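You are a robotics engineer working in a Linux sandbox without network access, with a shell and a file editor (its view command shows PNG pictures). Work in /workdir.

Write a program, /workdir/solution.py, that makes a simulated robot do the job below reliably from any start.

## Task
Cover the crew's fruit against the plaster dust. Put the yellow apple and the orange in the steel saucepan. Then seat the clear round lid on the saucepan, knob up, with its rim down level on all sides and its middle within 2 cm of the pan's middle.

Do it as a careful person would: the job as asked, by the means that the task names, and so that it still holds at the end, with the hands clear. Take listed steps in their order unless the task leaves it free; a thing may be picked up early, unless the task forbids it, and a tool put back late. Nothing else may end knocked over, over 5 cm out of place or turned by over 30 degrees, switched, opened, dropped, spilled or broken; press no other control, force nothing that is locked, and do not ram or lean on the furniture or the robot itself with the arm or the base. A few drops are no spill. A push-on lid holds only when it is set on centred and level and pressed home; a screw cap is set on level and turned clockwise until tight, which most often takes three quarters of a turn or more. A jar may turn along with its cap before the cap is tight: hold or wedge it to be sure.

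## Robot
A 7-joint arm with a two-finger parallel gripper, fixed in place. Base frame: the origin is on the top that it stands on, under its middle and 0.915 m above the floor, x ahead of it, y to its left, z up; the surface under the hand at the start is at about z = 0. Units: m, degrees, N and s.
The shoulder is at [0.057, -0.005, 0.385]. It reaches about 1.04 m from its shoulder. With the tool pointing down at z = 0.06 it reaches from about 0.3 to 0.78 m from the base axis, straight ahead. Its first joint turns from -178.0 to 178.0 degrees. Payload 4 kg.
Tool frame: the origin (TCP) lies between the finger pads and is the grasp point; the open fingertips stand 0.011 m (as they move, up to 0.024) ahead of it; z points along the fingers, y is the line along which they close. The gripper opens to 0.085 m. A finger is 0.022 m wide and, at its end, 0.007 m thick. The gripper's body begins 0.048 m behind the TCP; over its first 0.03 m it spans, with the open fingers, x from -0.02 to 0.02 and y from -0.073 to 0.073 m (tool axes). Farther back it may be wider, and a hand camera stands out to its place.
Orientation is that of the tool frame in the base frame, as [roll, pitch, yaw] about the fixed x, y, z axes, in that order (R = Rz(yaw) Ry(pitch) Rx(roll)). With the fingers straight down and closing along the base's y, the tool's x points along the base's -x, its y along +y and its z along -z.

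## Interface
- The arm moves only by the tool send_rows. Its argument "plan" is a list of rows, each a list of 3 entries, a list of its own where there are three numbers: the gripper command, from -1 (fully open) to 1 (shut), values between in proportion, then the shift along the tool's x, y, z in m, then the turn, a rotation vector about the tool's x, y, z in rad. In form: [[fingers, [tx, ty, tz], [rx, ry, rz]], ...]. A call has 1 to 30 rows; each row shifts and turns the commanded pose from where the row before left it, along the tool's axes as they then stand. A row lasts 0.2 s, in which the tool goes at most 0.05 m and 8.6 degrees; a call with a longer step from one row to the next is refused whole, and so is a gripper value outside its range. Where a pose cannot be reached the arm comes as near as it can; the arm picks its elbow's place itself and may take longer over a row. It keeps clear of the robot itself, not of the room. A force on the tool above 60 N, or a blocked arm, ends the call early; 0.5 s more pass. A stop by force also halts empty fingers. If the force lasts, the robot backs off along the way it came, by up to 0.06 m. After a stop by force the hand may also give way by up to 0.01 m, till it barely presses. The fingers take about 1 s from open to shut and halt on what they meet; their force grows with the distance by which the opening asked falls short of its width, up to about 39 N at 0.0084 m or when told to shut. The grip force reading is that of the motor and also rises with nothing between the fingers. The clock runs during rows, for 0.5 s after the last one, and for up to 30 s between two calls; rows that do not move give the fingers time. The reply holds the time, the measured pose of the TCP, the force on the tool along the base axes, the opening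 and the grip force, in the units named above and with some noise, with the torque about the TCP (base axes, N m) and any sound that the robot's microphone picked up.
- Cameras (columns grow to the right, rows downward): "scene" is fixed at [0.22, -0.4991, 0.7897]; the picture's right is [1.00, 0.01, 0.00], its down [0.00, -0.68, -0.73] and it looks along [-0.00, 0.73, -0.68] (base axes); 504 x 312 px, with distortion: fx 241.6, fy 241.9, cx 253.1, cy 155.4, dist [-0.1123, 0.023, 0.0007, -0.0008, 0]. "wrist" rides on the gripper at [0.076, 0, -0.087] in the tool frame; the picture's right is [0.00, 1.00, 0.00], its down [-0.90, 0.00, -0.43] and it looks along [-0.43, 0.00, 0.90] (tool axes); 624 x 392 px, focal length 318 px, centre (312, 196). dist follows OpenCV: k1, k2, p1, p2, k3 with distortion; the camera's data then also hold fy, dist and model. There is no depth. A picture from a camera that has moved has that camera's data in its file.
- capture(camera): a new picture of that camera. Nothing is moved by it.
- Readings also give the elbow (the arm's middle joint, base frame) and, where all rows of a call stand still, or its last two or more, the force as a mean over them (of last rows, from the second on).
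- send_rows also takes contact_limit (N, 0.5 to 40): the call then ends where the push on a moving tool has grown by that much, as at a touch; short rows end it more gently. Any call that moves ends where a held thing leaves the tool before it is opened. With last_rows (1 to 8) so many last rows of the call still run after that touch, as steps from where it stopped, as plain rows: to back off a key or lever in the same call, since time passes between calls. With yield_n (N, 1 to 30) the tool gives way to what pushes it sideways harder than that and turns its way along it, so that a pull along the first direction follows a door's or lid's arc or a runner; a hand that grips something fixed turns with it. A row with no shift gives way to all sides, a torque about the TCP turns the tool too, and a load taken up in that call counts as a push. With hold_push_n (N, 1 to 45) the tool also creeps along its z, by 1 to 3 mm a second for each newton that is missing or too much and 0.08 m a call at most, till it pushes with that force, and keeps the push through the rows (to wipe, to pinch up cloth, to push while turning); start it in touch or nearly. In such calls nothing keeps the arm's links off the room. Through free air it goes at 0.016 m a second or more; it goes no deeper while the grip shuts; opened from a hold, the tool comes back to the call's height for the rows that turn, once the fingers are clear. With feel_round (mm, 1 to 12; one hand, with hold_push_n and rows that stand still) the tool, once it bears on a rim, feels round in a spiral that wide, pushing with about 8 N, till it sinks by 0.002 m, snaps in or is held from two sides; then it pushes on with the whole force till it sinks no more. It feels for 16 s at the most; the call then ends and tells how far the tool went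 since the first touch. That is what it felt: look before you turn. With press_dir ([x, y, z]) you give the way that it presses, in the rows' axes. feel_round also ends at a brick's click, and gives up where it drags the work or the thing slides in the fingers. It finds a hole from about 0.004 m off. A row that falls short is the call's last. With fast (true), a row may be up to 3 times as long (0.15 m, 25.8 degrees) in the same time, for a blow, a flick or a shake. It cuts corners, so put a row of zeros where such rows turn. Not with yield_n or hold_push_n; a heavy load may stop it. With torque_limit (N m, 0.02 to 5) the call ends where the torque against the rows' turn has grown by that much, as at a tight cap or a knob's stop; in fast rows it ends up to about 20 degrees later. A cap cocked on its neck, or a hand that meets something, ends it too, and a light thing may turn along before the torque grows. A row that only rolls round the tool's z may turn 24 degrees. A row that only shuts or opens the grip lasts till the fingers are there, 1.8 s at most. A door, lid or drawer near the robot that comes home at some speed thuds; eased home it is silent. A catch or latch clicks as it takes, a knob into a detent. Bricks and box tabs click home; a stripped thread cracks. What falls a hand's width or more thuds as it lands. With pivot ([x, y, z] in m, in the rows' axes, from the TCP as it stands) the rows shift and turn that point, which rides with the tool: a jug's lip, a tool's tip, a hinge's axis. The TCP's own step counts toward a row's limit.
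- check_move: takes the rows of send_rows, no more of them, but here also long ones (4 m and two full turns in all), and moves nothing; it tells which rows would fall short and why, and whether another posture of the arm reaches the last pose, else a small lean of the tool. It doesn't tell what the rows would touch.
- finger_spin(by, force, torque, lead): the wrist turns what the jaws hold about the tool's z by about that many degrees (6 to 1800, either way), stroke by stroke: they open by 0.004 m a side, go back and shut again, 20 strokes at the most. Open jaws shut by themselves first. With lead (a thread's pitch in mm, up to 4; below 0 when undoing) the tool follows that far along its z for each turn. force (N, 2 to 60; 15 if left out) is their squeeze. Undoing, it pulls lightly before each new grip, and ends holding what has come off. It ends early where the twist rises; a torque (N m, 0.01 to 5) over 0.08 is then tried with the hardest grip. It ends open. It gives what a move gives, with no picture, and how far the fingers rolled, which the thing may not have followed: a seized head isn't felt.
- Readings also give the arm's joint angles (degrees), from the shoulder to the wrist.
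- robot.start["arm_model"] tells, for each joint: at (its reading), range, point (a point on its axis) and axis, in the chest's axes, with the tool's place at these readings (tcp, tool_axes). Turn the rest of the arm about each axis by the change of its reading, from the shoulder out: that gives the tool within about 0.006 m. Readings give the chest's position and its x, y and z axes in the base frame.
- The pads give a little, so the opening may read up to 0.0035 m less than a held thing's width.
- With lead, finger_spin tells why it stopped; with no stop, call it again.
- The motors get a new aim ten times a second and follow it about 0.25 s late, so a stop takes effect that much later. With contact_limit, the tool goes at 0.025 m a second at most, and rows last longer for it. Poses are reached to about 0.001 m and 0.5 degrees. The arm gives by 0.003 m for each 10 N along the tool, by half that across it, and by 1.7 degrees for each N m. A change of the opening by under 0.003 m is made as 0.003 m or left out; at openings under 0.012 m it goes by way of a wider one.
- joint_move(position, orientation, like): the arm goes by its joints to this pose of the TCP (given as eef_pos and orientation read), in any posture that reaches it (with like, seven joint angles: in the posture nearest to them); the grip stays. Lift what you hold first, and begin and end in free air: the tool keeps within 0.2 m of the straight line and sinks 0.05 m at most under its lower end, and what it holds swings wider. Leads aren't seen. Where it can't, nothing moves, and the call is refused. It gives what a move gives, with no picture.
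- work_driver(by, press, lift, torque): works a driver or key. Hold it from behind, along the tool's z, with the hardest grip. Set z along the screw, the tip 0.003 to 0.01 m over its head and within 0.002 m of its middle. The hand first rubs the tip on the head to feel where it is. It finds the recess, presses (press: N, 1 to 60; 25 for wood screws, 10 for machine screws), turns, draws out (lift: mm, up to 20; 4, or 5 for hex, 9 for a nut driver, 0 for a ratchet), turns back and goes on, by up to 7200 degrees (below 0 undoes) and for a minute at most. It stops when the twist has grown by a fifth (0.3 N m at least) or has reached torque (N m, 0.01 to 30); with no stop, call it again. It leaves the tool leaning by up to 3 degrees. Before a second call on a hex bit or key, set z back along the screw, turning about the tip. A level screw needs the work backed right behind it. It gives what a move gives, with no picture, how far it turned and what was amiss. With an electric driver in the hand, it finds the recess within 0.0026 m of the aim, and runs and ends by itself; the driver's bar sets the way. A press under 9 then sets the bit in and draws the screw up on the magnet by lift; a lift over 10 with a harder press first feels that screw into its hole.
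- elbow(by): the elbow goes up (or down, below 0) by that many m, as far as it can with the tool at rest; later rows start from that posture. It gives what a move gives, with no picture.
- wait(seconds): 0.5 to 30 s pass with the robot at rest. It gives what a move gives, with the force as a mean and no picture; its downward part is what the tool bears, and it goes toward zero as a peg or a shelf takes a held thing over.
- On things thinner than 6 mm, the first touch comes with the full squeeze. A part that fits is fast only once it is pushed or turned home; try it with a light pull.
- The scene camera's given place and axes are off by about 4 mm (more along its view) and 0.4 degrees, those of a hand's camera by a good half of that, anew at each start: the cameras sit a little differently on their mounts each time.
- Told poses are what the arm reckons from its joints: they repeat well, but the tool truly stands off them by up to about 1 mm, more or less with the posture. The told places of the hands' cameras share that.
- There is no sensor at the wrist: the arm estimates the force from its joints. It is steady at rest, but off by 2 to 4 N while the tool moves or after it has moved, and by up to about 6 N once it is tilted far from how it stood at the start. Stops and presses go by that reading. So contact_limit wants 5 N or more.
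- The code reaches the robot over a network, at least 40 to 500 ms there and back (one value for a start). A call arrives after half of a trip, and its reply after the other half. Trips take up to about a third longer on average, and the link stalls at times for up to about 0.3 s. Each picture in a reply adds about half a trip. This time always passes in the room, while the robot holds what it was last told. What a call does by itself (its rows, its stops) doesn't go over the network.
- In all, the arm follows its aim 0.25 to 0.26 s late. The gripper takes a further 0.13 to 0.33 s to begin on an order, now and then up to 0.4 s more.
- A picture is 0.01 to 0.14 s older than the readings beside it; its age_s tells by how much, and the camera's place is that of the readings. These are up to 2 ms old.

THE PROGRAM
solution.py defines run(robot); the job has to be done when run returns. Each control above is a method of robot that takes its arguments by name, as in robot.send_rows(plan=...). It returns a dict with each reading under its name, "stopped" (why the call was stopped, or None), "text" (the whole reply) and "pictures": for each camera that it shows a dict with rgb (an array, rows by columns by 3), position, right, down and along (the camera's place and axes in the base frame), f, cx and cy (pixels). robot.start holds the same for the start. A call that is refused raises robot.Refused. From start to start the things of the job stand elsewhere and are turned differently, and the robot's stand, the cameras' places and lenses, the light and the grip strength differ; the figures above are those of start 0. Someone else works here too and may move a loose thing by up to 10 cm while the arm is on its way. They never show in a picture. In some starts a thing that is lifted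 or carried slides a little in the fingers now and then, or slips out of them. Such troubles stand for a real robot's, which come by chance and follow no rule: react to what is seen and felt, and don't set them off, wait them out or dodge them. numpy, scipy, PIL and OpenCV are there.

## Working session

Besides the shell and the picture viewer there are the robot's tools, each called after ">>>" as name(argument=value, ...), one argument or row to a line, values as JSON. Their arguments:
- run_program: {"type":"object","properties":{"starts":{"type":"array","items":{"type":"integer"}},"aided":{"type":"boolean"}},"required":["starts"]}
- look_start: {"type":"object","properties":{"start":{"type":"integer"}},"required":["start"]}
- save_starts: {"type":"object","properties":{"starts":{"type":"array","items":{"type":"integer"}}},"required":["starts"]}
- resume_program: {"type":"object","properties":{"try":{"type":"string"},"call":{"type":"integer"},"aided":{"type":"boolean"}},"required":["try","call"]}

Start 0 reads:
t: 0.0
eef_pos: [0.5169, 0.0444, 0.3144]
orientation: [180.0, 0.0, -180.0]
ft_force: [0.0, 0.0, 0.0]
moment: [0.0, 0.0, 0.0]
opening: 0.0851
grasp_force: 0.0
joint angles: [-30.3, 38.5, -60.7, 90.3, 34.8, 72.0, 143.8]
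elbow: [0.2779, -0.1369, 0.718]
chest position: [-0.0001, -0.0002, 0.3847]
chest axes: [[1.0, 0.0, 0.0], [0.0, 1.0, 0.0], [0.0, 0.0, 1.0]]
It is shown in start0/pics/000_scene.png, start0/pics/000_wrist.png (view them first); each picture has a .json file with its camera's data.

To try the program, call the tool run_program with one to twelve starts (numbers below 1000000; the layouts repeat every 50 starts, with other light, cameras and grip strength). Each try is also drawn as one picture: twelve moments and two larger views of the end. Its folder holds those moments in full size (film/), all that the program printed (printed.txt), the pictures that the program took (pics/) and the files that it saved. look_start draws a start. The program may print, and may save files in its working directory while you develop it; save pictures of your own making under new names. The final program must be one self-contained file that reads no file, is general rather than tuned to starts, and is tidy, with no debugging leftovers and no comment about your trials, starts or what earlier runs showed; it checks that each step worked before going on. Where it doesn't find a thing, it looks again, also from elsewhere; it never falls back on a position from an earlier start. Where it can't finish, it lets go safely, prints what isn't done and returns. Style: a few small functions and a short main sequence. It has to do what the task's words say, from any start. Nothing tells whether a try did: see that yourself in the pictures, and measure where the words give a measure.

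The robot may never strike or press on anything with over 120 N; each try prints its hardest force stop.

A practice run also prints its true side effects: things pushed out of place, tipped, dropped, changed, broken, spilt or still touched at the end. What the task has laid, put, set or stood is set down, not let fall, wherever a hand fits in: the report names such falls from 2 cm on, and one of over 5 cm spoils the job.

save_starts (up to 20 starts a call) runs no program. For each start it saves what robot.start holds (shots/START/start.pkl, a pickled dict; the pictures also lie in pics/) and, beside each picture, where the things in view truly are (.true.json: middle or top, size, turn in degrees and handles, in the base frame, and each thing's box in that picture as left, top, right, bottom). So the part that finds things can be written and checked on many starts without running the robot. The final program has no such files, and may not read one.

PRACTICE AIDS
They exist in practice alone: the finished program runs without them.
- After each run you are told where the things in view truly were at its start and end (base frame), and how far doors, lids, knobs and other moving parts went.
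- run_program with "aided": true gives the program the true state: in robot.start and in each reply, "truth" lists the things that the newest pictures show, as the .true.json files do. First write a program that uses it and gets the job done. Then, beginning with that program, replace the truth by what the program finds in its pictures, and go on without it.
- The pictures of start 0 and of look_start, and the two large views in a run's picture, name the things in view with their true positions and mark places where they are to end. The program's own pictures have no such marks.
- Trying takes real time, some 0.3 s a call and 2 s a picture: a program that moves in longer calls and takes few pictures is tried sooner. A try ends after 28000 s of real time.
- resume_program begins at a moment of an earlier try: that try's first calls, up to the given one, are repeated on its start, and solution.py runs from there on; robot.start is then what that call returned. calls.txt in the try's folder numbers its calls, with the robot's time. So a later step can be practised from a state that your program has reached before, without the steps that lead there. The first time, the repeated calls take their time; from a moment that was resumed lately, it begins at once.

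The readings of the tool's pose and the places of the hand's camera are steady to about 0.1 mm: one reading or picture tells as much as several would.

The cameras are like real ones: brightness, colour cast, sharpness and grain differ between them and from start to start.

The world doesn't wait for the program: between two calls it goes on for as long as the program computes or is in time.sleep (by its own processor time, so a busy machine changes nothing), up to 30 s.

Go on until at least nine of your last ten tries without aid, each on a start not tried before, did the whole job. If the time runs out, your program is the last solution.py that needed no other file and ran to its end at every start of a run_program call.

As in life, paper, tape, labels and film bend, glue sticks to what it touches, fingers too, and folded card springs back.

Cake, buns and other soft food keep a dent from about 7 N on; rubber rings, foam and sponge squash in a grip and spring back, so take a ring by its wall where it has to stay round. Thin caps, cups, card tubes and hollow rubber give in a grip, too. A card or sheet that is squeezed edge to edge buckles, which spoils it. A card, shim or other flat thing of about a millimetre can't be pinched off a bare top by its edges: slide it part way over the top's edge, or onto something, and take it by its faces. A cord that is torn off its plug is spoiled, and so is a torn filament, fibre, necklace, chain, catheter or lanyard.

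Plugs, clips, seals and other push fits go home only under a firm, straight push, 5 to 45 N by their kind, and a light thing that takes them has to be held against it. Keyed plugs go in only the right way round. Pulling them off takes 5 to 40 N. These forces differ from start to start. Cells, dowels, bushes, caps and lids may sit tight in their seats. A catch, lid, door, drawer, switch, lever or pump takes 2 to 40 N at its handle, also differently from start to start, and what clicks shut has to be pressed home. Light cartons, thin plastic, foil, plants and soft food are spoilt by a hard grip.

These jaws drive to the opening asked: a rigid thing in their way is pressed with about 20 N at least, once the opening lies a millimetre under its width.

```bash
cd /workdir; ls -laR . | head -50; cat start0/pics/*.json; nproc; python3 -V; pip list 2>/dev/null
```

```text
.:
total 16
drwxr-xr-x  4 agent agent 4096 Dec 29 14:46 .
drwxr-xr-x 22 root  root  4096 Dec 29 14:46 ..
drwxr-xr-x  2 agent agent 4096 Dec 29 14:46 pics
drwxr-xr-x  3 agent agent 4096 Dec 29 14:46 start0

./pics:
total 8
drwxr-xr-x 2 agent agent 4096 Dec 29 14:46 .
drwxr-xr-x 4 agent agent 4096 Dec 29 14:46 ..

./start0:
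total 12
drwxr-xr-x 3 agent agent 4096 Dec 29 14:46 .
drwxr-xr-x 4 agent agent 4096 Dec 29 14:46 ..
drwxr-xr-x 2 agent agent 4096 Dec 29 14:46 pics

./start0/pics:
total 712
drwxr-xr-x 2 agent agent   4096 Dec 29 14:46 .
drwxr-xr-x 3 agent agent   4096 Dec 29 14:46 ..
-rw-r--r-- 1 agent agent    270 Jan  1  1970 000_scene.json
-rw-r--r-- 1 agent agent 291869 Jan  1  1970 000_scene.png
-rw-r--r-- 1 agent agent    194 Jan  1  1970 000_wrist.json
-rw-r--r-- 1 agent agent 416750 Jan  1  1970 000_wrist.png
{"position": [0.22, -0.4991, 0.7897], "right": [1.0, 0.0063, 0.0], "down": [0.0043, -0.6818, -0.7315], "along": [-0.0046, 0.7315, -0.6818], "f": 241.6, "cx": 253.1, "cy": 155.4, "fy": 241.9, "dist": [-0.1123, 0.023, 0.0007, -0.0008, 0], "model": "radial", "age_s": 0.08}{"position": [0.4402, 0.0435, 0.4003], "right": [0.001, 1.0, 0.0015], "down": [0.9028, -0.0015, 0.4301], "along": [0.4301, 0.0009, -0.9028], "f": 317.7, "cx": 312.0, "cy": 196.0, "age_s": 0.111}2
Python 3.13.15
```

View /workdir/start0/pics/000_scene.png

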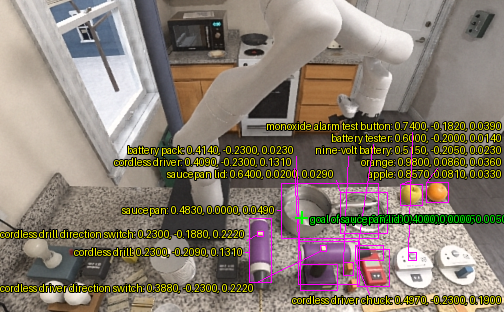

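View /workdir/start0/pics/000_wrist.png

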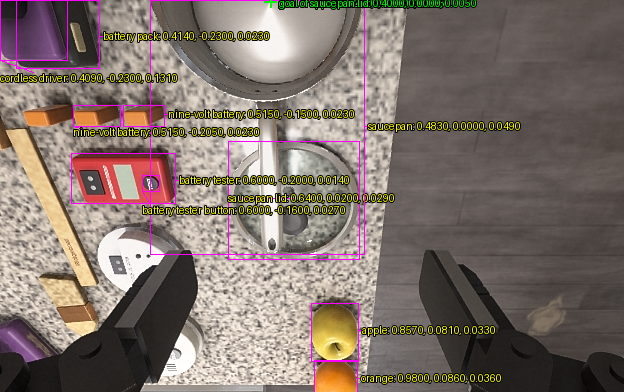

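>>> save_starts(
  starts=[0,1,2,3,4,5,6,7,8,9,10,11,12,13,14,15,16,17,18,19],
)

```text
shots/0: start.pkl, pics/000_scene.true.json, pics/000_wrist.true.json
shots/1: start.pkl, pics/000_scene.true.json, pics/000_wrist.true.json
shots/2: start.pkl, pics/000_scene.true.json, pics/000_wrist.true.json
shots/3: start.pkl, pics/000_scene.true.json, pics/000_wrist.true.json
shots/4: start.pkl, pics/000_scene.true.json, pics/000_wrist.true.json
shots/5: start.pkl, pics/000_scene.true.json, pics/000_wrist.true.json
shots/6: start.pkl, pics/000_scene.true.json, pics/000_wrist.true.json
shots/7: start.pkl, pics/000_scene.true.json, pics/000_wrist.true.json
shots/8: start.pkl, pics/000_scene.true.json, pics/000_wrist.true.json
shots/9: start.pkl, pics/000_scene.true.json, pics/000_wrist.true.json
shots/10: start.pkl, pics/000_scene.true.json, pics/000_wrist.true.json
shots/11: start.pkl, pics/000_scene.true.json, pics/000_wrist.true.json
shots/12: start.pkl, pics/000_scene.true.json, pics/000_wrist.true.json
shots/13: start.pkl, pics/000_scene.true.json, pics/000_wrist.true.json
shots/14: start.pkl, pics/000_scene.true.json, pics/000_wrist.true.json
shots/15: start.pkl, pics/000_scene.true.json, pics/000_wrist.true.json
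shots/16: start.pkl, pics/000_scene.true.json, pics/000_wrist.true.json
shots/17: start.pkl, pics/000_scene.true.json, pics/000_wrist.true.json
shots/18: start.pkl, pics/000_scene.true.json, pics/000_wrist.true.json
shots/19: start.pkl, pics/000_scene.true.json, pics/000_wrist.true.json
```

>>> look_start(
  start=1,
)

```text
t: 0.0
eef_pos: [0.487, -0.2414, 0.3132]
orientation: [180.0, 0.0, 180.0]
ft_force: [0.0, 0.0, 0.0]
moment: [0.0, 0.0, 0.0]
opening: 0.0851
grasp_force: 0.0
joint angles: [-13.6, 30.1, 25.3, 86.1, -13.4, 66.8, -138.8]
elbow: [0.2659, -0.0561, 0.7481]
chest position: [-0.0001, 0.0001, 0.3847]
chest axes: [[1.0, -0.0004, 0.0], [0.0004, 1.0, 0.0], [0.0, 0.0, 1.0]]
pictures: runs/002_start1/pics/000_scene.png, runs/002_start1/pics/000_wrist.png
```

```bash
cd /workdir; cat shots/0/pics/000_scene.true.json; echo; cat shots/0/pics/000_wrist.true.json; echo; python3 -c "
import pickle
d=pickle.load(open('shots/0/start.pkl','rb'))
for k,v in d.items():
    if k=='pictures':
        for c,p in v.items(): print(c,{a:(b if a!='rgb' else b.shape) for a,b in p.items()})
    else: print(k,repr(v))
"; python3 -c "import cv2,scipy,numpy,PIL;print(cv2.__version__,scipy.__version__,numpy.__version__,PIL.__version__)"; python3 -c "import matplotlib"; python3 -c "import sklearn"; which gcc g++
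```

```text
{"time_s": 0.0, "things": [{"name": "apple", "centre": [0.857, 0.081, 0.033], "size": [0.075, 0.075, 0.065], "yaw": 122.0, "tilt": 0, "foot_top_z": [0.0, 0.065], "box": [400, 184, 422, 205]}, {"name": "saucepan", "top": [0.4, 0.0, 0.005], "size": [0.122, 0.122], "yaw": 0.0}, {"name": "orange", "centre": [0.98, 0.086, 0.036], "size": [0.074, 0.076, 0.072], "yaw": 103.0, "tilt": 0, "foot_top_z": [0.0, 0.072], "box": [426, 182, 448, 202]}, {"name": "saucepan lid", "centre": [0.64, 0.02, 0.029], "size": [0.18, 0.18, 0.058], "yaw": -180.0, "tilt": 0, "foot_top_z": [0.0, 0.058], "handles": [[0.64, 0.02, 0.052]], "box": [340, 192, 387, 233]}, {"name": "saucepan", "centre": [0.483, 0.0, 0.049], "size": [0.344, 0.178, 0.097], "yaw": 0.0, "tilt": 0, "foot_top_z": [0.0, 0.097], "handles": [[0.593, 0.0, 0.085]], "box": [281, 183, 378, 238]}, {"name": "cordless driver chuck", "centre": [0.497, -0.23, 0.19], "moves": "turns", "axis": [1.0, 0.0, 0.0], "pivot": [0.5, -0.23, 0.19], "now": -0.0, "shut_open": [0.0, 360.0], "box": [355, 245, 383, 260]}, {"name": "cordless driver direction switch", "centre": [0.388, -0.23, 0.222], "handles": [[0.388, -0.23, 0.224]], "moves": "slides", "axis": [-1.0, 0.0, 0.0], "now": 0.0, "shut_open": [0.0, 0.012], "box": [320, 245, 326, 251]}, {"name": "cordless driver", "centre": [0.409, -0.23, 0.131], "size": [0.058, 0.138, 0.172], "yaw": -90.0, "tilt": 180, "foot_top_z": [0.046, 0.217], "handles": [[0.4, -0.23, 0.11]], "box": [298, 241, 359, 284]}, {"name": "nine-volt battery", "centre": [0.515, -0.15, 0.023], "size": [0.026, 0.017, 0.046], "yaw": -90.0, "tilt": 0, "foot_top_z": [0.0, 0.046]}, {"name": "battery tester button", "centre": [0.6, -0.16, 0.027], "handles": [[0.6, -0.16, 0.029]], "moves": "slides", "axis": [0.0, 0.0, -1.0], "now":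 -0.0, "shut_open": [0.0, 0.003]}, {"name": "cordless drill direction switch", "centre": [0.23, -0.188, 0.222], "handles": [[0.23, -0.188, 0.224]], "moves": "slides", "axis": [0.0, 1.0, 0.0], "now": 0.0, "shut_open": [0.0, 0.012], "box": [257, 231, 263, 236]}, {"name": "nine-volt battery", "centre": [0.515, -0.205, 0.023], "size": [0.026, 0.017, 0.046], "yaw": -90.0, "tilt": 0, "foot_top_z": [0.0, 0.046], "box": [343, 262, 353, 275]}, {"name": "battery tester", "centre": [0.6, -0.2, 0.014], "size": [0.065, 0.115, 0.027], "yaw": -180.0, "tilt": 0, "foot_top_z": [0.0, 0.027], "box": [357, 249, 389, 286]}, {"name": "battery pack", "centre": [0.414, -0.23, 0.023], "size": [0.066, 0.098, 0.045], "yaw": -90.0, "tilt": 180, "foot_top_z": [0.0, 0.045], "box": [300, 264, 337, 290]}, {"name": "cordless drill", "centre": [0.23, -0.209, 0.131], "size": [0.058, 0.138, 0.172], "yaw": -180.0, "tilt": 180, "foot_top_z": [0.046, 0.217], "handles": [[0.23, -0.2, 0.11]], "box": [249, 218, 271, 282]}, {"name": "monoxide alarm test button", "centre": [0.74, -0.182, 0.039], "handles": [[0.74, -0.182, 0.041]], "moves": "slides", "axis": [0.0, 0.0, -1.0], "now": -0.0, "shut_open": [0.0, 0.003], "box": [408, 252, 416, 260]}]}
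{"time_s": 0.0, "things": [{"name": "apple", "centre": [0.857, 0.081, 0.033], "size": [0.075, 0.075, 0.065], "yaw": 122.0, "tilt": 0, "foot_top_z": [0.0, 0.065], "box": [311, 303, 358, 361]}, {"name": "saucepan", "top": [0.4, 0.0, 0.005], "size": [0.122, 0.122], "yaw": 0.0}, {"name": "orange", "centre": [0.98, 0.086, 0.036], "size": [0.074, 0.076, 0.072], "yaw": 103.0, "tilt": 0, "foot_top_z": [0.0, 0.072], "box": [314, 360, 357, 392]}, {"name": "saucepan lid", "centre": [0.64, 0.02, 0.029], "size": [0.18, 0.18, 0.058], "yaw": -180.0, "tilt": 0, "foot_top_z": [0.0, 0.058], "handles": [[0.64, 0.02, 0.052]], "box": [228, 141, 359, 259]}, {"name": "saucepan", "centre": [0.483, 0.0, 0.049], "size": [0.344, 0.178, 0.097], "yaw": 0.0, "tilt": 0, "foot_top_z": [0.0, 0.097], "handles": [[0.593, 0.0, 0.085]], "box": [150, 0, 364, 254]}, {"name": "cordless driver chuck", "centre": [0.497, -0.23, 0.19], "moves": "turns", "axis": [1.0, 0.0, 0.0], "pivot": [0.5, -0.23, 0.19], "now": -0.0, "shut_open": [0.0, 360.0]}, {"name": "cordless driver direction switch", "centre": [0.388, -0.23, 0.222], "handles": [[0.388, -0.23, 0.224]], "moves": "slides", "axis": [-1.0, 0.0, 0.0], "now": 0.0, "shut_open": [0.0, 0.012]}, {"name": "cordless driver", "centre": [0.409, -0.23, 0.131], "size": [0.058, 0.138, 0.172], "yaw": -90.0, "tilt": 180, "foot_top_z": [0.046, 0.217], "handles": [[0.4, -0.23, 0.11]], "box": [0, 0, 67, 60]}, {"name": "nine-volt battery", "centre": [0.515, -0.15, 0.023], "size": [0.026, 0.017, 0.046], "yaw": -90.0, "tilt": 0, "foot_top_z": [0.0, 0.046], "box": [123, 105, 164, 126]}, {"name": "battery tester button", "centre": [0.6, -0.16, 0.027], "handles": [[0.6, -0.16, 0.029]], "moves": "slides", "axis": [0.0, 0.0, -1.0], "now": -0.0, "shut_open": [0.0, 0.003], "box": [142, 175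, 159, 191]}, {"name": "cordless drill direction switch", "centre": [0.23, -0.188, 0.222], "handles": [[0.23, -0.188, 0.224]], "moves": "slides", "axis": [0.0, 1.0, 0.0], "now": 0.0, "shut_open": [0.0, 0.012]}, {"name": "nine-volt battery", "centre": [0.515, -0.205, 0.023], "size": [0.026, 0.017, 0.046], "yaw": -90.0, "tilt": 0, "foot_top_z": [0.0, 0.046], "box": [73, 105, 120, 126]}, {"name": "battery tester", "centre": [0.6, -0.2, 0.014], "size": [0.065, 0.115, 0.027], "yaw": -180.0, "tilt": 0, "foot_top_z": [0.0, 0.027], "box": [71, 153, 175, 203]}, {"name": "battery pack", "centre": [0.414, -0.23, 0.023], "size": [0.066, 0.098, 0.045], "yaw": -90.0, "tilt": 180, "foot_top_z": [0.0, 0.045], "box": [16, 0, 99, 68]}, {"name": "cordless drill", "centre": [0.23, -0.209, 0.131], "size": [0.058, 0.138, 0.172], "yaw": -180.0, "tilt": 180, "foot_top_z": [0.046, 0.217], "handles": [[0.23, -0.2, 0.11]]}, {"name": "monoxide alarm test button", "centre": [0.74, -0.182, 0.039], "handles": [[0.74, -0.182, 0.041]], "moves": "slides", "axis": [0.0, 0.0, -1.0], "now": -0.0, "shut_open": [0.0, 0.003]}]}
stopped None
text 't: 0.0\neef_pos: [0.5169, 0.0444, 0.3144]\norientation: [180.0, 0.0, -180.0]\nft_force: [0.0, 0.0, 0.0]\nmoment: [0.0, 0.0, 0.0]\nopening: 0.0851\ngrasp_force: 0.0\njoint angles: [-30.3, 38.5, -60.7, 90.3, 34.8, 72.0, 143.8]\nelbow: [0.2779, -0.1369, 0.718]\nchest position: [-0.0001, -0.0002, 0.3847]\nchest axes: [[1.0, 0.0, 0.0], [0.0, 1.0, 0.0], [0.0, 0.0, 1.0]]'
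t 0.0
eef_pos [0.5169, 0.0444, 0.3144]
orientation [180.0, 0.0, -180.0]
ft_force [0.0, 0.0, 0.0]
moment [0.0, 0.0, 0.0]
opening 0.0851
grasp_force 0.0
joint angles [-30.3, 38.5, -60.7, 90.3, 34.8, 72.0, 143.8]
elbow [0.2779, -0.1369, 0.718]
chest position [-0.0001, -0.0002, 0.3847]
chest axes [[1.0, 0.0, 0.0], [0.0, 1.0, 0.0], [0.0, 0.0, 1.0]]
scene {'position': array([ 0.22  , -0.4991,  0.7897]), 'right': array([1.    , 0.0063, 0.    ]), 'down': array([ 0.0043, -0.6818, -0.7315]), 'along': array([-0.0046,  0.7315, -0.6818]), 'f': 241.6, 'cx': 253.1, 'cy': 155.4, 'fy': 241.9, 'dist': array([-0.1123,  0.023 ,  0.0007, -0.0008,  0.    ]), 'model': 'radial', 'age_s': 0.08, 'rgb': (312, 504, 3)}
wrist {'position': array([0.4402, 0.0435, 0.4003]), 'right': array([0.001 , 1.    , 0.0015]), 'down': array([ 0.9028, -0.0015,  0.4301]), 'along': array([ 4.301e-01,  9.000e-04, -9.028e-01]), 'f': 317.7, 'cx': 312.0, 'cy': 196.0, 'age_s': 0.111, 'rgb': (392, 624, 3)}
arm_model {'at': [-30.29, 38.49, -60.68, 90.32, 34.8, 71.99, 143.82], 'range': [[-175.0, 175.0], [-126.0, 126.0], [-175.0, 175.0], [2.0, 145.0], [-175.0, 175.0], [-117.0, 117.0], [-175.0, 175.0]], 'point': [[0.06, 0.0, -0.1283], [0.0573, -0.0046, 0.0], [0.1671, -0.0762, 0.1647], [0.278, -0.1373, 0.3328], [0.4358, -0.0155, 0.2719], [0.5171, 0.0441, 0.2391], [0.517, 0.0443, 0.0717]], 'axis': [[0.0, 0.0, 1.0], [0.5044, 0.8635, 0.0], [-0.5374, 0.3139, -0.7827], [-0.3423, 0.767, 0.5427], [-0.7677, -0.5613, 0.3091], [-0.5902, 0.8072, -0.0001], [-0.0001, 0.0, 1.0]], 'slides': [False, False, False, False, False, False, False], 'tcp': [0.517, 0.0443, -0.0704], 'tool_axes': [[-1.0, 0.0002, -0.0001], [0.0002, 1.0, 0.0], [0.0001, 0.0, -1.0]]}
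4.12.0 1.16.1 2.3.5 12.3.0Traceback (most recent call last):
  File "<string>", line 1, in <module>
    import matplotlib
ModuleNotFoundError: No module named 'matplotlib'
Traceback (most recent call last):
  File "<string>", line 1, in <module>
    import sklearn
ModuleNotFoundError: No module named 'sklearn'
which: no gcc in (/usr/local/sbin:/usr/local/bin:/usr/sbin:/usr/bin:/sbin:/bin)
which: no g++ in (/usr/local/sbin:/usr/local/bin:/usr/sbin:/usr/bin:/sbin:/bin)
```

View /workdir/runs/002_start1/pics/000_scene.png

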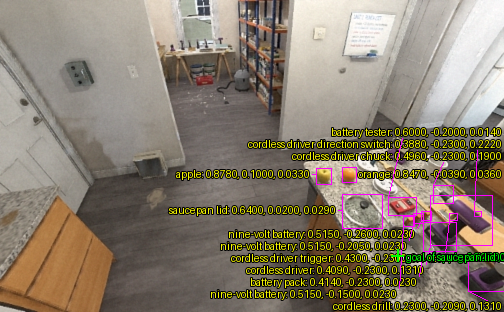

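View /workdir/runs/002_start1/pics/000_wrist.png

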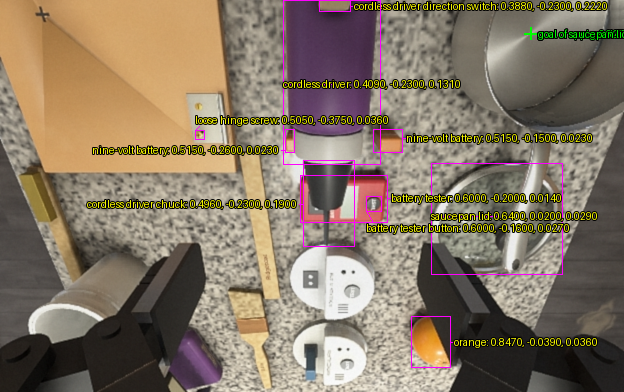

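>>> save_starts(
  starts=[20,21,22,23,24,25,26,27,28,29,30,31,32,33,34,35,36,37,38,39],
)

```text
shots/20: start.pkl, pics/000_scene.true.json, pics/000_wrist.true.json
shots/21: start.pkl, pics/000_scene.true.json, pics/000_wrist.true.json
shots/22: start.pkl, pics/000_scene.true.json, pics/000_wrist.true.json
shots/23: start.pkl, pics/000_scene.true.json, pics/000_wrist.true.json
shots/24: start.pkl, pics/000_scene.true.json, pics/000_wrist.true.json
shots/25: start.pkl, pics/000_scene.true.json, pics/000_wrist.true.json
shots/26: start.pkl, pics/000_scene.true.json, pics/000_wrist.true.json
shots/27: start.pkl, pics/000_scene.true.json, pics/000_wrist.true.json
shots/28: start.pkl, pics/000_scene.true.json, pics/000_wrist.true.json
shots/29: start.pkl, pics/000_scene.true.json, pics/000_wrist.true.json
shots/30: start.pkl, pics/000_scene.true.json, pics/000_wrist.true.json
shots/31: start.pkl, pics/000_scene.true.json, pics/000_wrist.true.json
shots/32: start.pkl, pics/000_scene.true.json, pics/000_wrist.true.json
shots/33: start.pkl, pics/000_scene.true.json, pics/000_wrist.true.json
shots/34: start.pkl, pics/000_scene.true.json, pics/000_wrist.true.json
shots/35: start.pkl, pics/000_scene.true.json, pics/000_wrist.true.json
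shots/36: start.pkl, pics/000_scene.true.json, pics/000_wrist.true.json
shots/37: start.pkl, pics/000_scene.true.json, pics/000_wrist.true.json
shots/38: start.pkl, pics/000_scene.true.json, pics/000_wrist.true.json
shots/39: start.pkl, pics/000_scene.true.json, pics/000_wrist.true.json
```

```bash
cd /workdir; mkdir -p dev; cat > dev/tab.py <<'E'
import json,pickle,numpy as np
for s in range(40):
    d=pickle.load(open(f'shots/{s}/start.pkl','rb'))
    T={}
    for c in('scene','wrist'):
        for t in json.load(open(f'shots/{s}/pics/000_{c}.true.json'))['things']:
            if 'centre' in t and t['name'] in('apple','orange','saucepan','saucepan lid'):
                T.setdefault(t['name'],dict(t,c=''))['c']+=c[0]
    p=d['pictures']['scene']
    print(s,d['eef_pos'],d['orientation'][2],'cam',p['position'],p['along'],p['f'],p['rgb'].shape[:2],d['pictures']['wrist']['f'],d['pictures']['wrist']['rgb'].shape[:2],d['chest position'])
    for k in('apple','orange','saucepan','saucepan lid'):
        if k in T: print('     ',k,T[k]['centre'],T[k]['size'],T[k]['yaw'],T[k]['tilt'],T[k]['c'])
E
python3 dev/tab.py
```

```text
0 [0.5169, 0.0444, 0.3144] -180.0 cam [ 0.22   -0.4991  0.7897] [-0.0046  0.7315 -0.6818] 241.6 (312, 504) 317.7 (392, 624) [-0.0001, -0.0002, 0.3847]
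      apple [0.857, 0.081, 0.033] [0.075, 0.075, 0.065] 122.0 0 sw
      orange [0.98, 0.086, 0.036] [0.074, 0.076, 0.072] 103.0 0 sw
      saucepan [0.483, 0.0, 0.049] [0.344, 0.178, 0.097] 0.0 0 sw
      saucepan lid [0.64, 0.02, 0.029] [0.18, 0.18, 0.058] -180.0 0 sw
1 [0.487, -0.2414, 0.3132] 180.0 cam [0.221  0.6498 0.7899] [ 0.7568 -0.1894 -0.6256] 201.9 (312, 504) 317.7 (392, 624) [-0.0001, 0.0001, 0.3847]
      apple [0.878, 0.1, 0.033] [0.075, 0.075, 0.065] -165.0 0 sw
      orange [0.847, -0.039, 0.036] [0.074, 0.076, 0.072] -161.0 0 sw
      saucepan lid [0.64, 0.02, 0.029] [0.18, 0.18, 0.058] 180.0 0 sw
2 [0.4753, -0.0934, 0.4132] 179.8 cam [ 0.2206 -0.4995  0.7896] [ 0.4971  0.3469 -0.7953] 243.4 (312, 504) 317.7 (392, 624) [-0.0001, 0.0, 0.385]
      apple [0.956, -0.048, 0.033] [0.075, 0.075, 0.065] 161.0 0 sw
      orange [0.807, 0.096, 0.036] [0.074, 0.076, 0.072] -176.0 0 sw
      saucepan [0.483, 0.0, 0.049] [0.344, 0.178, 0.097] 0.0 0 sw
      saucepan lid [0.64, 0.02, 0.029] [0.18, 0.18, 0.058] 180.0 0 sw
3 [0.539, 0.0624, 0.357] -180.0 cam [ 0.2208 -0.4997  0.7897] [ 0.6634  0.2251 -0.7136] 279.2 (312, 504) 317.7 (392, 624) [-0.0001, -0.0001, 0.3846]
      apple [0.791, 0.072, 0.033] [0.075, 0.075, 0.065] 99.0 0 sw
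      orange [0.871, -0.057, 0.036] [0.074, 0.076, 0.072] 99.0 0 sw
      saucepan [0.483, 0.0, 0.049] [0.344, 0.178, 0.097] 0.0 0 sw
      saucepan lid [0.64, 0.02, 0.029] [0.18, 0.18, 0.058] 180.0 0 sw
4 [0.3261, 0.267, 0.3455] 179.9 cam [ 0.2205 -0.4993  0.6298] [ 0.4082  0.6119 -0.6775] 259.7 (312, 504) 317.7 (392, 624) [-0.0, -0.0001, 0.3849]
      apple [0.854, 0.087, 0.033] [0.075, 0.075, 0.065] -114.0 0 sw
      orange [0.907, -0.041, 0.036] [0.074, 0.076, 0.072] 36.0 0 sw
      saucepan [0.483, 0.0, 0.049] [0.344, 0.178, 0.097] 0.0 0 sw
      saucepan lid [0.64, 0.02, 0.029] [0.18, 0.18, 0.058] 180.0 0 sw
5 [0.4551, 0.2751, 0.3583] 179.9 cam [ 0.221  -0.4995  0.79  ] [ 0.7736  0.3834 -0.5046] 213.9 (312, 504) 317.7 (392, 624) [0.0003, 0.0001, 0.3848]
      apple [0.966, 0.103, 0.033] [0.075, 0.075, 0.065] 21.0 0 sw
      orange [0.94, -0.073, 0.036] [0.074, 0.076, 0.072] 28.0 0 sw
      saucepan [0.483, 0.0, 0.049] [0.344, 0.178, 0.097] 0.0 0 sw
      saucepan lid [0.64, 0.02, 0.029] [0.18, 0.18, 0.058] 180.0 0 sw
6 [0.4668, 0.2784, 0.3536] 179.8 cam [ 0.2208 -0.4996  0.7897] [ 0.6522  0.3144 -0.6897] 279.4 (312, 504) 317.7 (392, 624) [0.0001, -0.0001, 0.3849]
      apple [0.93, -0.021, 0.033] [0.075, 0.075, 0.065] 64.0 0 sw
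      orange [0.79, 0.088, 0.036] [0.074, 0.076, 0.072] -166.0 0 sw
      saucepan [0.483, 0.0, 0.049] [0.344, 0.178, 0.097] 0.0 0 sw
      saucepan lid [0.64, 0.02, 0.029] [0.18, 0.18, 0.058] 180.0 0 sw
7 [0.4223, -0.3267, 0.3573] 180.0 cam [0.2208 0.4994 0.7898] [ 0.6036 -0.4793 -0.6372] 266.3 (312, 504) 317.7 (392, 624) [-0.0001, -0.0001, 0.385]
      apple [0.947, 0.1, 0.033] [0.075, 0.075, 0.065] -93.0 0 sw
      orange [0.976, -0.04, 0.036] [0.074, 0.076, 0.072] -159.0 0 sw
      saucepan lid [0.64, 0.02, 0.029] [0.18, 0.18, 0.058] 180.0 0 sw
8 [0.4333, 0.1536, 0.3961] 179.9 cam [ 0.2207 -0.4995  0.7896] [ 0.5251  0.4198 -0.7403] 227.3 (312, 504) 317.7 (392, 624) [0.0001, 0.0001, 0.3848]
      apple [0.852, 0.059, 0.033] [0.075, 0.075, 0.065] -55.0 0 sw
      orange [0.898, -0.08, 0.036] [0.074, 0.076, 0.072] -32.0 0 sw
      saucepan [0.483, 0.0, 0.049] [0.344, 0.178, 0.097] 0.0 0 sw
      saucepan lid [0.64, 0.02, 0.029] [0.18, 0.18, 0.058] 180.0 0 sw
9 [0.4425, -0.3154, 0.3691] -180.0 cam [0.2204 0.4993 0.7897] [ 0.3593 -0.5456 -0.7571] 243.4 (312, 504) 317.7 (392, 624) [-0.0, -0.0, 0.3849]
      apple [0.809, -0.035, 0.033] [0.075, 0.075, 0.065] -171.0 0 sw
      orange [1.006, -0.015, 0.036] [0.074, 0.076, 0.072] -172.0 0 sw
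      saucepan lid [0.64, 0.02, 0.029] [0.18, 0.18, 0.058] 180.0 0 sw
10 [0.4578, 0.1871, 0.3863] 180.0 cam [ 0.4006 -0.4992  0.6298] [ 0.5001  0.5965 -0.6278] 216.7 (312, 504) 317.7 (392, 624) [0.0001, 0.0001, 0.3848]
      apple [0.985, 0.053, 0.033] [0.075, 0.075, 0.065] 158.0 0 sw
      orange [0.84, 0.109, 0.036] [0.074, 0.076, 0.072] -8.0 0 sw
      saucepan [0.483, 0.0, 0.049] [0.344, 0.178, 0.097] 0.0 0 sw
      saucepan lid [0.64, 0.02, 0.029] [0.18, 0.18, 0.058] 180.0 0 sw
11 [0.5148, 0.173, 0.3122] 179.8 cam [0.2205 0.4997 0.7894] [ 0.3775 -0.1952 -0.9052] 223.2 (312, 504) 317.7 (392, 624) [0.0, 0.0, 0.3849]
      apple [0.994, 0.107, 0.033] [0.075, 0.075, 0.065] -113.0 0 sw
      orange [0.984, -0.039, 0.036] [0.074, 0.076, 0.072] 70.0 0 sw
      saucepan [0.483, 0.0, 0.049] [0.344, 0.178, 0.097] 0.0 0 sw
      saucepan lid [0.64, 0.02, 0.029] [0.18, 0.18, 0.058] 180.0 0 sw
12 [0.2094, -0.4101, 0.3574] 179.9 cam [ 0.3998 -0.6499  0.7894] [-0.1716  0.0874 -0.9813] 252.1 (312, 504) 317.7 (392, 624) [0.0001, -0.0002, 0.3847]
      apple [0.559, -0.586, 0.033] [0.075, 0.075, 0.065] 19.0 0 sw
      orange [0.655, -0.686, 0.036] [0.074, 0.076, 0.072] -44.0 0 sw
      saucepan [0.342, -0.342, 0.049] [0.344, 0.178, 0.097] -45.0 0 sw
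      saucepan lid [0.467, -0.438, 0.029] [0.18, 0.18, 0.058] 135.0 0 sw
13 [0.4504, 0.305, 0.3653] 179.9 cam [ 0.22   -0.4992  0.7897] [-0.0225  0.649  -0.7605] 226.8 (312, 504) 317.7 (392, 624) [0.0, -0.0001, 0.3849]
      apple [0.845, 0.114, 0.033] [0.075, 0.075, 0.065] -165.0 0 sw
      orange [0.993, -0.035, 0.036] [0.074, 0.076, 0.072] -125.0 0 sw
      saucepan [0.483, 0.0, 0.049] [0.344, 0.178, 0.097] 0.0 0 sw
      saucepan lid [0.64, 0.02, 0.029] [0.18, 0.18, 0.058] 180.0 0 sw
14 [0.3955, -0.3722, 0.3461] 180.0 cam [0.4001 0.499  0.63  ] [ 0.1312 -0.8552 -0.5014] 284.4 (312, 504) 317.7 (392, 624) [-0.0001, 0.0001, 0.3849]
      apple [0.977, -0.054, 0.033] [0.075, 0.075, 0.065] -89.0 0 sw
      orange [0.936, 0.051, 0.036] [0.074, 0.076, 0.072] -35.0 0 sw
      saucepan lid [0.64, 0.02, 0.029] [0.18, 0.18, 0.058] 180.0 0 sw
15 [0.5239, -0.1441, 0.3317] 180.0 cam [0.4002 0.649  0.6298] [ 0.2066 -0.7619 -0.6139] 287.3 (312, 504) 317.7 (392, 624) [0.0, -0.0001, 0.3849]
      apple [0.93, 0.014, 0.033] [0.075, 0.075, 0.065] 62.0 0 sw
      orange [0.82, -0.05, 0.036] [0.074, 0.076, 0.072] 180.0 0 sw
      saucepan [0.483, 0.0, 0.049] [0.344, 0.178, 0.097] 0.0 0 sw
      saucepan lid [0.64, 0.02, 0.029] [0.18, 0.18, 0.058] 180.0 0 sw
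16 [0.453, -0.2756, 0.3181] -180.0 cam [0.221  0.4997 0.63  ] [ 0.8078 -0.2475 -0.535 ] 194.9 (312, 504) 317.7 (392, 624) [0.0001, -0.0002, 0.3849]
      apple [0.848, 0.067, 0.033] [0.075, 0.075, 0.065] -4.0 0 sw
      orange [0.987, -0.033, 0.036] [0.074, 0.076, 0.072] -87.0 0 sw
      saucepan lid [0.64, 0.02, 0.029] [0.18, 0.18, 0.058] 180.0 0 sw
17 [0.5398, 0.0621, 0.3464] -179.9 cam [0.2205 0.4996 0.7896] [ 0.4063 -0.3484 -0.8447] 260.6 (312, 504) 317.7 (392, 624) [-0.0, 0.0001, 0.3848]
      apple [0.924, 0.093, 0.033] [0.075, 0.075, 0.065] -9.0 0 sw
      orange [0.913, -0.047, 0.036] [0.074, 0.076, 0.072] -54.0 0 sw
      saucepan [0.483, 0.0, 0.049] [0.344, 0.178, 0.097] 0.0 0 sw
      saucepan lid [0.64, 0.02, 0.029] [0.18, 0.18, 0.058] 180.0 0 sw
18 [0.4508, 0.0903, 0.4105] -180.0 cam [0.22   0.4993 0.7895] [ 0.0601 -0.5414 -0.8386] 240.9 (312, 504) 317.7 (392, 624) [0.0, 0.0001, 0.3848]
      apple [0.866, -0.037, 0.033] [0.075, 0.075, 0.065] -158.0 0 sw
      orange [0.983, -0.038, 0.036] [0.074, 0.076, 0.072] -36.0 0 sw
      saucepan [0.483, 0.0, 0.049] [0.344, 0.178, 0.097] 0.0 0 sw
      saucepan lid [0.64, 0.02, 0.029] [0.18, 0.18, 0.058] 180.0 0 sw
19 [0.489, -0.2366, 0.3166] 179.9 cam [0.2208 0.4994 0.7898] [ 0.6059 -0.5213 -0.6009] 266.8 (312, 504) 317.7 (392, 624) [0.0, -0.0, 0.3846]
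      apple [0.922, 0.073, 0.033] [0.075, 0.075, 0.065] 17.0 0 sw
      orange [0.881, -0.067, 0.036] [0.074, 0.076, 0.072] -56.0 0 sw
      saucepan lid [0.64, 0.02, 0.029] [0.18, 0.18, 0.058] 180.0 0 sw
20 [0.4874, -0.0765, 0.4037] 180.0 cam [0.4002 0.649  0.6299] [ 0.17   -0.8043 -0.5693] 285.6 (312, 504) 317.7 (392, 624) [-0.0002, -0.0002, 0.3848]
      apple [0.934, 0.093, 0.033] [0.075, 0.075, 0.065] 34.0 0 sw
      orange [0.902, -0.046, 0.036] [0.074, 0.076, 0.072] 17.0 0 sw
      saucepan [0.483, 0.0, 0.049] [0.344, 0.178, 0.097] 0.0 0 sw
      saucepan lid [0.64, 0.02, 0.029] [0.18, 0.18, 0.058] 180.0 0 sw
21 [0.537, -0.0847, 0.4015] 179.9 cam [0.22   0.4991 0.7898] [ 0.015  -0.8    -0.5998] 273.2 (312, 504) 317.7 (392, 624) [-0.0001, -0.0001, 0.3847]
      apple [0.867, -0.061, 0.033] [0.075, 0.075, 0.065] 44.0 0 sw
      orange [0.916, 0.056, 0.036] [0.074, 0.076, 0.072] -9.0 0 sw
      saucepan [0.483, 0.0, 0.049] [0.344, 0.178, 0.097] 0.0 0 sw
      saucepan lid [0.64, 0.02, 0.029] [0.18, 0.18, 0.058] 180.0 0 sw
22 [0.3812, 0.3721, 0.3517] 180.0 cam [ 0.4004 -0.4992  0.7897] [ 0.3007  0.5999 -0.7415] 249.6 (312, 504) 317.7 (392, 624) [0.0, 0.0001, 0.3848]
      apple [0.883, 0.094, 0.033] [0.075, 0.075, 0.065] -50.0 0 sw
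      orange [0.946, -0.067, 0.036] [0.074, 0.076, 0.072] -89.0 0 sw
      saucepan lid [0.64, 0.02, 0.029] [0.18, 0.18, 0.058] -180.0 0 sw
23 [0.4341, -0.1521, 0.4164] -179.9 cam [0.2202 0.499  0.7898] [ 0.1382 -0.7598 -0.6353] 282.5 (312, 504) 317.7 (392, 624) [0.0, 0.0001, 0.3847]
      apple [0.828, -0.004, 0.033] [0.075, 0.075, 0.065] 2.0 0 sw
      orange [0.946, 0.122, 0.036] [0.074, 0.076, 0.072] -3.0 0 sw
      saucepan [0.483, 0.0, 0.049] [0.344, 0.178, 0.097] 0.0 0 sw
      saucepan lid [0.64, 0.02, 0.029] [0.18, 0.18, 0.058] 180.0 0 sw
24 [0.4489, 0.1002, 0.3627] 179.9 cam [ 0.2202 -0.499   0.7899] [ 0.1512  0.7814 -0.6054] 278.6 (312, 504) 317.7 (392, 624) [0.0001, 0.0001, 0.3848]
      apple [0.966, -0.075, 0.033] [0.075, 0.075, 0.065] 29.0 0 sw
      orange [0.859, 0.052, 0.036] [0.074, 0.076, 0.072] -87.0 0 sw
      saucepan [0.483, 0.0, 0.049] [0.344, 0.178, 0.097] 0.0 0 sw
      saucepan lid [0.64, 0.02, 0.029] [0.18, 0.18, 0.058] 180.0 0 sw
25 [0.404, -0.3242, 0.4148] 180.0 cam [0.2202 0.499  0.7899] [ 0.135  -0.8345 -0.5342] 231.4 (312, 504) 317.7 (392, 624) [0.0001, 0.0, 0.3848]
      apple [0.986, 0.048, 0.033] [0.075, 0.075, 0.065] 0.0 0 sw
      orange [0.894, -0.07, 0.036] [0.074, 0.076, 0.072] 33.0 0 sw
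      saucepan lid [0.64, 0.02, 0.029] [0.18, 0.18, 0.058] -180.0 0 sw
26 [0.4412, 0.2623, 0.4009] 180.0 cam [ 0.2206 -0.4995  0.7897] [ 0.49    0.4528 -0.7449] 250.0 (312, 504) 317.7 (392, 624) [-0.0002, -0.0002, 0.3848]
      apple [0.922, 0.056, 0.033] [0.075, 0.075, 0.065] -116.0 0 sw
      orange [0.829, -0.062, 0.036] [0.074, 0.076, 0.072] -129.0 0 sw
      saucepan [0.483, 0.0, 0.049] [0.344, 0.178, 0.097] 0.0 0 sw
      saucepan lid [0.64, 0.02, 0.029] [0.18, 0.18, 0.058] 180.0 0 sw
27 [0.5309, -0.1163, 0.3492] 180.0 cam [ 0.2206 -0.4996  0.7896] [ 0.4713  0.3154 -0.8236] 273.7 (312, 504) 317.7 (392, 624) [-0.0, -0.0, 0.3846]
      apple [0.999, -0.06, 0.033] [0.075, 0.075, 0.065] 71.0 0 sw
      orange [0.923, 0.059, 0.036] [0.074, 0.076, 0.072] -82.0 0 sw
      saucepan [0.483, 0.0, 0.049] [0.344, 0.178, 0.097] 0.0 0 sw
      saucepan lid [0.64, 0.02, 0.029] [0.18, 0.18, 0.058] 180.0 0 sw
28 [0.4404, 0.0288, 0.3912] 179.9 cam [0.2209 0.4997 0.7898] [ 0.722  -0.2423 -0.6481] 271.2 (312, 504) 317.7 (392, 624) [0.0, 0.0, 0.3848]
      apple [0.983, 0.028, 0.033] [0.075, 0.075, 0.065] -11.0 0 sw
      orange [0.826, 0.076, 0.036] [0.074, 0.076, 0.072] -116.0 0 sw
      saucepan [0.483, 0.0, 0.049] [0.344, 0.178, 0.097] 0.0 0 sw
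      saucepan lid [0.64, 0.02, 0.029] [0.18, 0.18, 0.058] 180.0 0 sw
29 [0.4693, -0.2739, 0.3317] -180.0 cam [0.4004 0.6489 0.6302] [ 0.3369 -0.8689 -0.3626] 228.7 (312, 504) 317.7 (392, 624) [0.0001, 0.0001, 0.3846]
      apple [0.866, 0.089, 0.033] [0.075, 0.075, 0.065] 1.0 0 sw
      orange [1.003, 0.032, 0.036] [0.074, 0.076, 0.072] 115.0 0 sw
      saucepan lid [0.64, 0.02, 0.029] [0.18, 0.18, 0.058] 180.0 0 sw
30 [0.5688, 0.1509, 0.3676] 179.9 cam [ 0.4004 -0.4991  0.6299] [ 0.3389  0.7576 -0.5579] 239.0 (312, 504) 317.7 (392, 624) [0.0001, 0.0, 0.3847]
      apple [0.859, 0.072, 0.033] [0.075, 0.075, 0.065] -75.0 0 sw
      orange [1.003, 0.032, 0.036] [0.074, 0.076, 0.072] -129.0 0 sw
      saucepan [0.483, 0.0, 0.049] [0.344, 0.178, 0.097] 0.0 0 sw
      saucepan lid [0.64, 0.02, 0.029] [0.18, 0.18, 0.058] 180.0 0 sw
31 [0.4845, 0.2476, 0.3972] 179.8 cam [ 0.2209 -0.4997  0.7899] [ 0.7318  0.2574 -0.6311] 235.8 (312, 504) 317.7 (392, 624) [-0.0001, 0.0001, 0.3847]
      apple [0.968, 0.118, 0.033] [0.075, 0.075, 0.065] 82.0 0 sw
      orange [0.94, -0.036, 0.036] [0.074, 0.076, 0.072] -23.0 0 sw
      saucepan [0.483, 0.0, 0.049] [0.344, 0.178, 0.097] 0.0 0 sw
      saucepan lid [0.64, 0.02, 0.029] [0.18, 0.18, 0.058] 180.0 0 sw
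32 [0.4656, -0.2805, 0.3724] 180.0 cam [0.2198 0.6491 0.7899] [-0.1539 -0.7803 -0.6062] 217.3 (312, 504) 317.7 (392, 624) [-0.0002, -0.0, 0.3848]
      apple [0.833, 0.11, 0.033] [0.075, 0.075, 0.065] 140.0 0 sw
      orange [0.987, -0.04, 0.036] [0.074, 0.076, 0.072] 34.0 0 sw
      saucepan lid [0.64, 0.02, 0.029] [0.18, 0.18, 0.058] 180.0 0 sw
33 [0.5175, 0.1669, 0.4081] -180.0 cam [ 0.2208 -0.4996  0.7898] [ 0.6782  0.3205 -0.6612] 250.6 (312, 504) 317.7 (392, 624) [-0.0001, 0.0002, 0.3849]
      apple [0.992, 0.063, 0.033] [0.075, 0.075, 0.065] 80.0 0 sw
      orange [0.885, -0.003, 0.036] [0.074, 0.076, 0.072] -169.0 0 sw
      saucepan [0.483, 0.0, 0.049] [0.344, 0.178, 0.097] 0.0 0 sw
      saucepan lid [0.64, 0.02, 0.029] [0.18, 0.18, 0.058] -180.0 0 sw
34 [0.4621, 0.2858, 0.3407] 179.9 cam [ 0.2205 -0.4992  0.7898] [ 0.3967  0.6678 -0.6298] 226.3 (312, 504) 317.7 (392, 624) [0.0, 0.0, 0.3848]
      apple [0.861, 0.064, 0.033] [0.075, 0.075, 0.065] -151.0 0 sw
      orange [0.906, -0.075, 0.036] [0.074, 0.076, 0.072] 113.0 0 sw
      saucepan [0.483, 0.0, 0.049] [0.344, 0.178, 0.097] 0.0 0 sw
      saucepan lid [0.64, 0.02, 0.029] [0.18, 0.18, 0.058] -180.0 0 sw
35 [0.4585, 0.0255, 0.385] -180.0 cam [0.2206 0.4995 0.7896] [ 0.4932 -0.3389 -0.8012] 258.0 (312, 504) 317.7 (392, 624) [0.0001, 0.0001, 0.3847]
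      apple [0.898, 0.069, 0.033] [0.075, 0.075, 0.065] -39.0 0 sw
      orange [0.89, -0.068, 0.036] [0.074, 0.076, 0.072] -74.0 0 sw
      saucepan [0.483, 0.0, 0.049] [0.344, 0.178, 0.097] 0.0 0 sw
      saucepan lid [0.64, 0.02, 0.029] [0.18, 0.18, 0.058] 180.0 0 sw
36 [0.4796, 0.0025, 0.3774] 180.0 cam [0.2202 0.4993 0.7896] [ 0.1344 -0.585  -0.7998] 240.9 (312, 504) 317.7 (392, 624) [0.0, -0.0001, 0.3848]
      apple [0.801, 0.101, 0.033] [0.075, 0.075, 0.065] 9.0 0 sw
      orange [0.891, -0.075, 0.036] [0.074, 0.076, 0.072] 49.0 0 sw
      saucepan [0.483, 0.0, 0.049] [0.344, 0.178, 0.097] 0.0 0 sw
      saucepan lid [0.64, 0.02, 0.029] [0.18, 0.18, 0.058] -180.0 0 sw
37 [0.456, -0.0105, 0.3733] -180.0 cam [0.2208 0.4994 0.7899] [ 0.6401 -0.487  -0.5942] 277.0 (312, 504) 317.7 (392, 624) [-0.0, -0.0, 0.3848]
      apple [0.814, 0.023, 0.033] [0.075, 0.075, 0.065] 27.0 0 sw
      orange [0.99, 0.047, 0.036] [0.074, 0.076, 0.072] 113.0 0 sw
      saucepan [0.483, 0.0, 0.049] [0.344, 0.178, 0.097] 0.0 0 sw
      saucepan lid [0.64, 0.02, 0.029] [0.18, 0.18, 0.058] 180.0 0 sw
38 [0.535, -0.0934, 0.3867] 180.0 cam [ 0.4002 -0.4992  0.6296] [ 0.1008  0.6459 -0.7567] 222.5 (312, 504) 317.7 (392, 624) [-0.0, 0.0, 0.3846]
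      apple [0.891, 0.113, 0.033] [0.075, 0.075, 0.065] -164.0 0 sw
      orange [0.823, -0.072, 0.036] [0.074, 0.076, 0.072] -154.0 0 sw
      saucepan [0.483, 0.0, 0.049] [0.344, 0.178, 0.097] 0.0 0 sw
      saucepan lid [0.64, 0.02, 0.029] [0.18, 0.18, 0.058] 180.0 0 sw
39 [0.5526, 0.0735, 0.3173] 179.9 cam [0.4004 0.6493 0.6296] [ 0.3716 -0.5642 -0.7373] 218.4 (312, 504) 317.7 (392, 624) [-0.0001, 0.0002, 0.3849]
      apple [0.922, -0.059, 0.033] [0.075, 0.075, 0.065] -114.0 0 sw
      orange [1.003, 0.075, 0.036] [0.074, 0.076, 0.072] 67.0 0 sw
      saucepan [0.483, 0.0, 0.049] [0.344, 0.178, 0.097] 0.0 0 sw
      saucepan lid [0.64, 0.02, 0.029] [0.18, 0.18, 0.058] -180.0 0 sw
```

```bash
cd /workdir; cat > dev/mont.py <<'E'
import pickle,numpy as np,cv2
for cam in('scene','wrist'):
  for a in range(0,40,12):
    ims=[]
    for s in range(a,a+12):
        if s<40:
            im=pickle.load(open(f'shots/{s}/start.pkl','rb'))['pictures'][cam]['rgb'][...,::-1].copy()
            im=cv2.resize(im,(624,392)); cv2.putText(im,str(s),(5,25),0,0.9,(0,255,0),2)
        else: im=np.zeros((392,624,3),np.uint8)
        ims.append(im)
    cv2.imwrite(f'dev/m_{cam}_{a}.png',np.vstack([np.hstack(ims[i:i+3]) for i in range(0,12,3)]))
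E
python3 dev/mont.py
```

```text
(no output)
```

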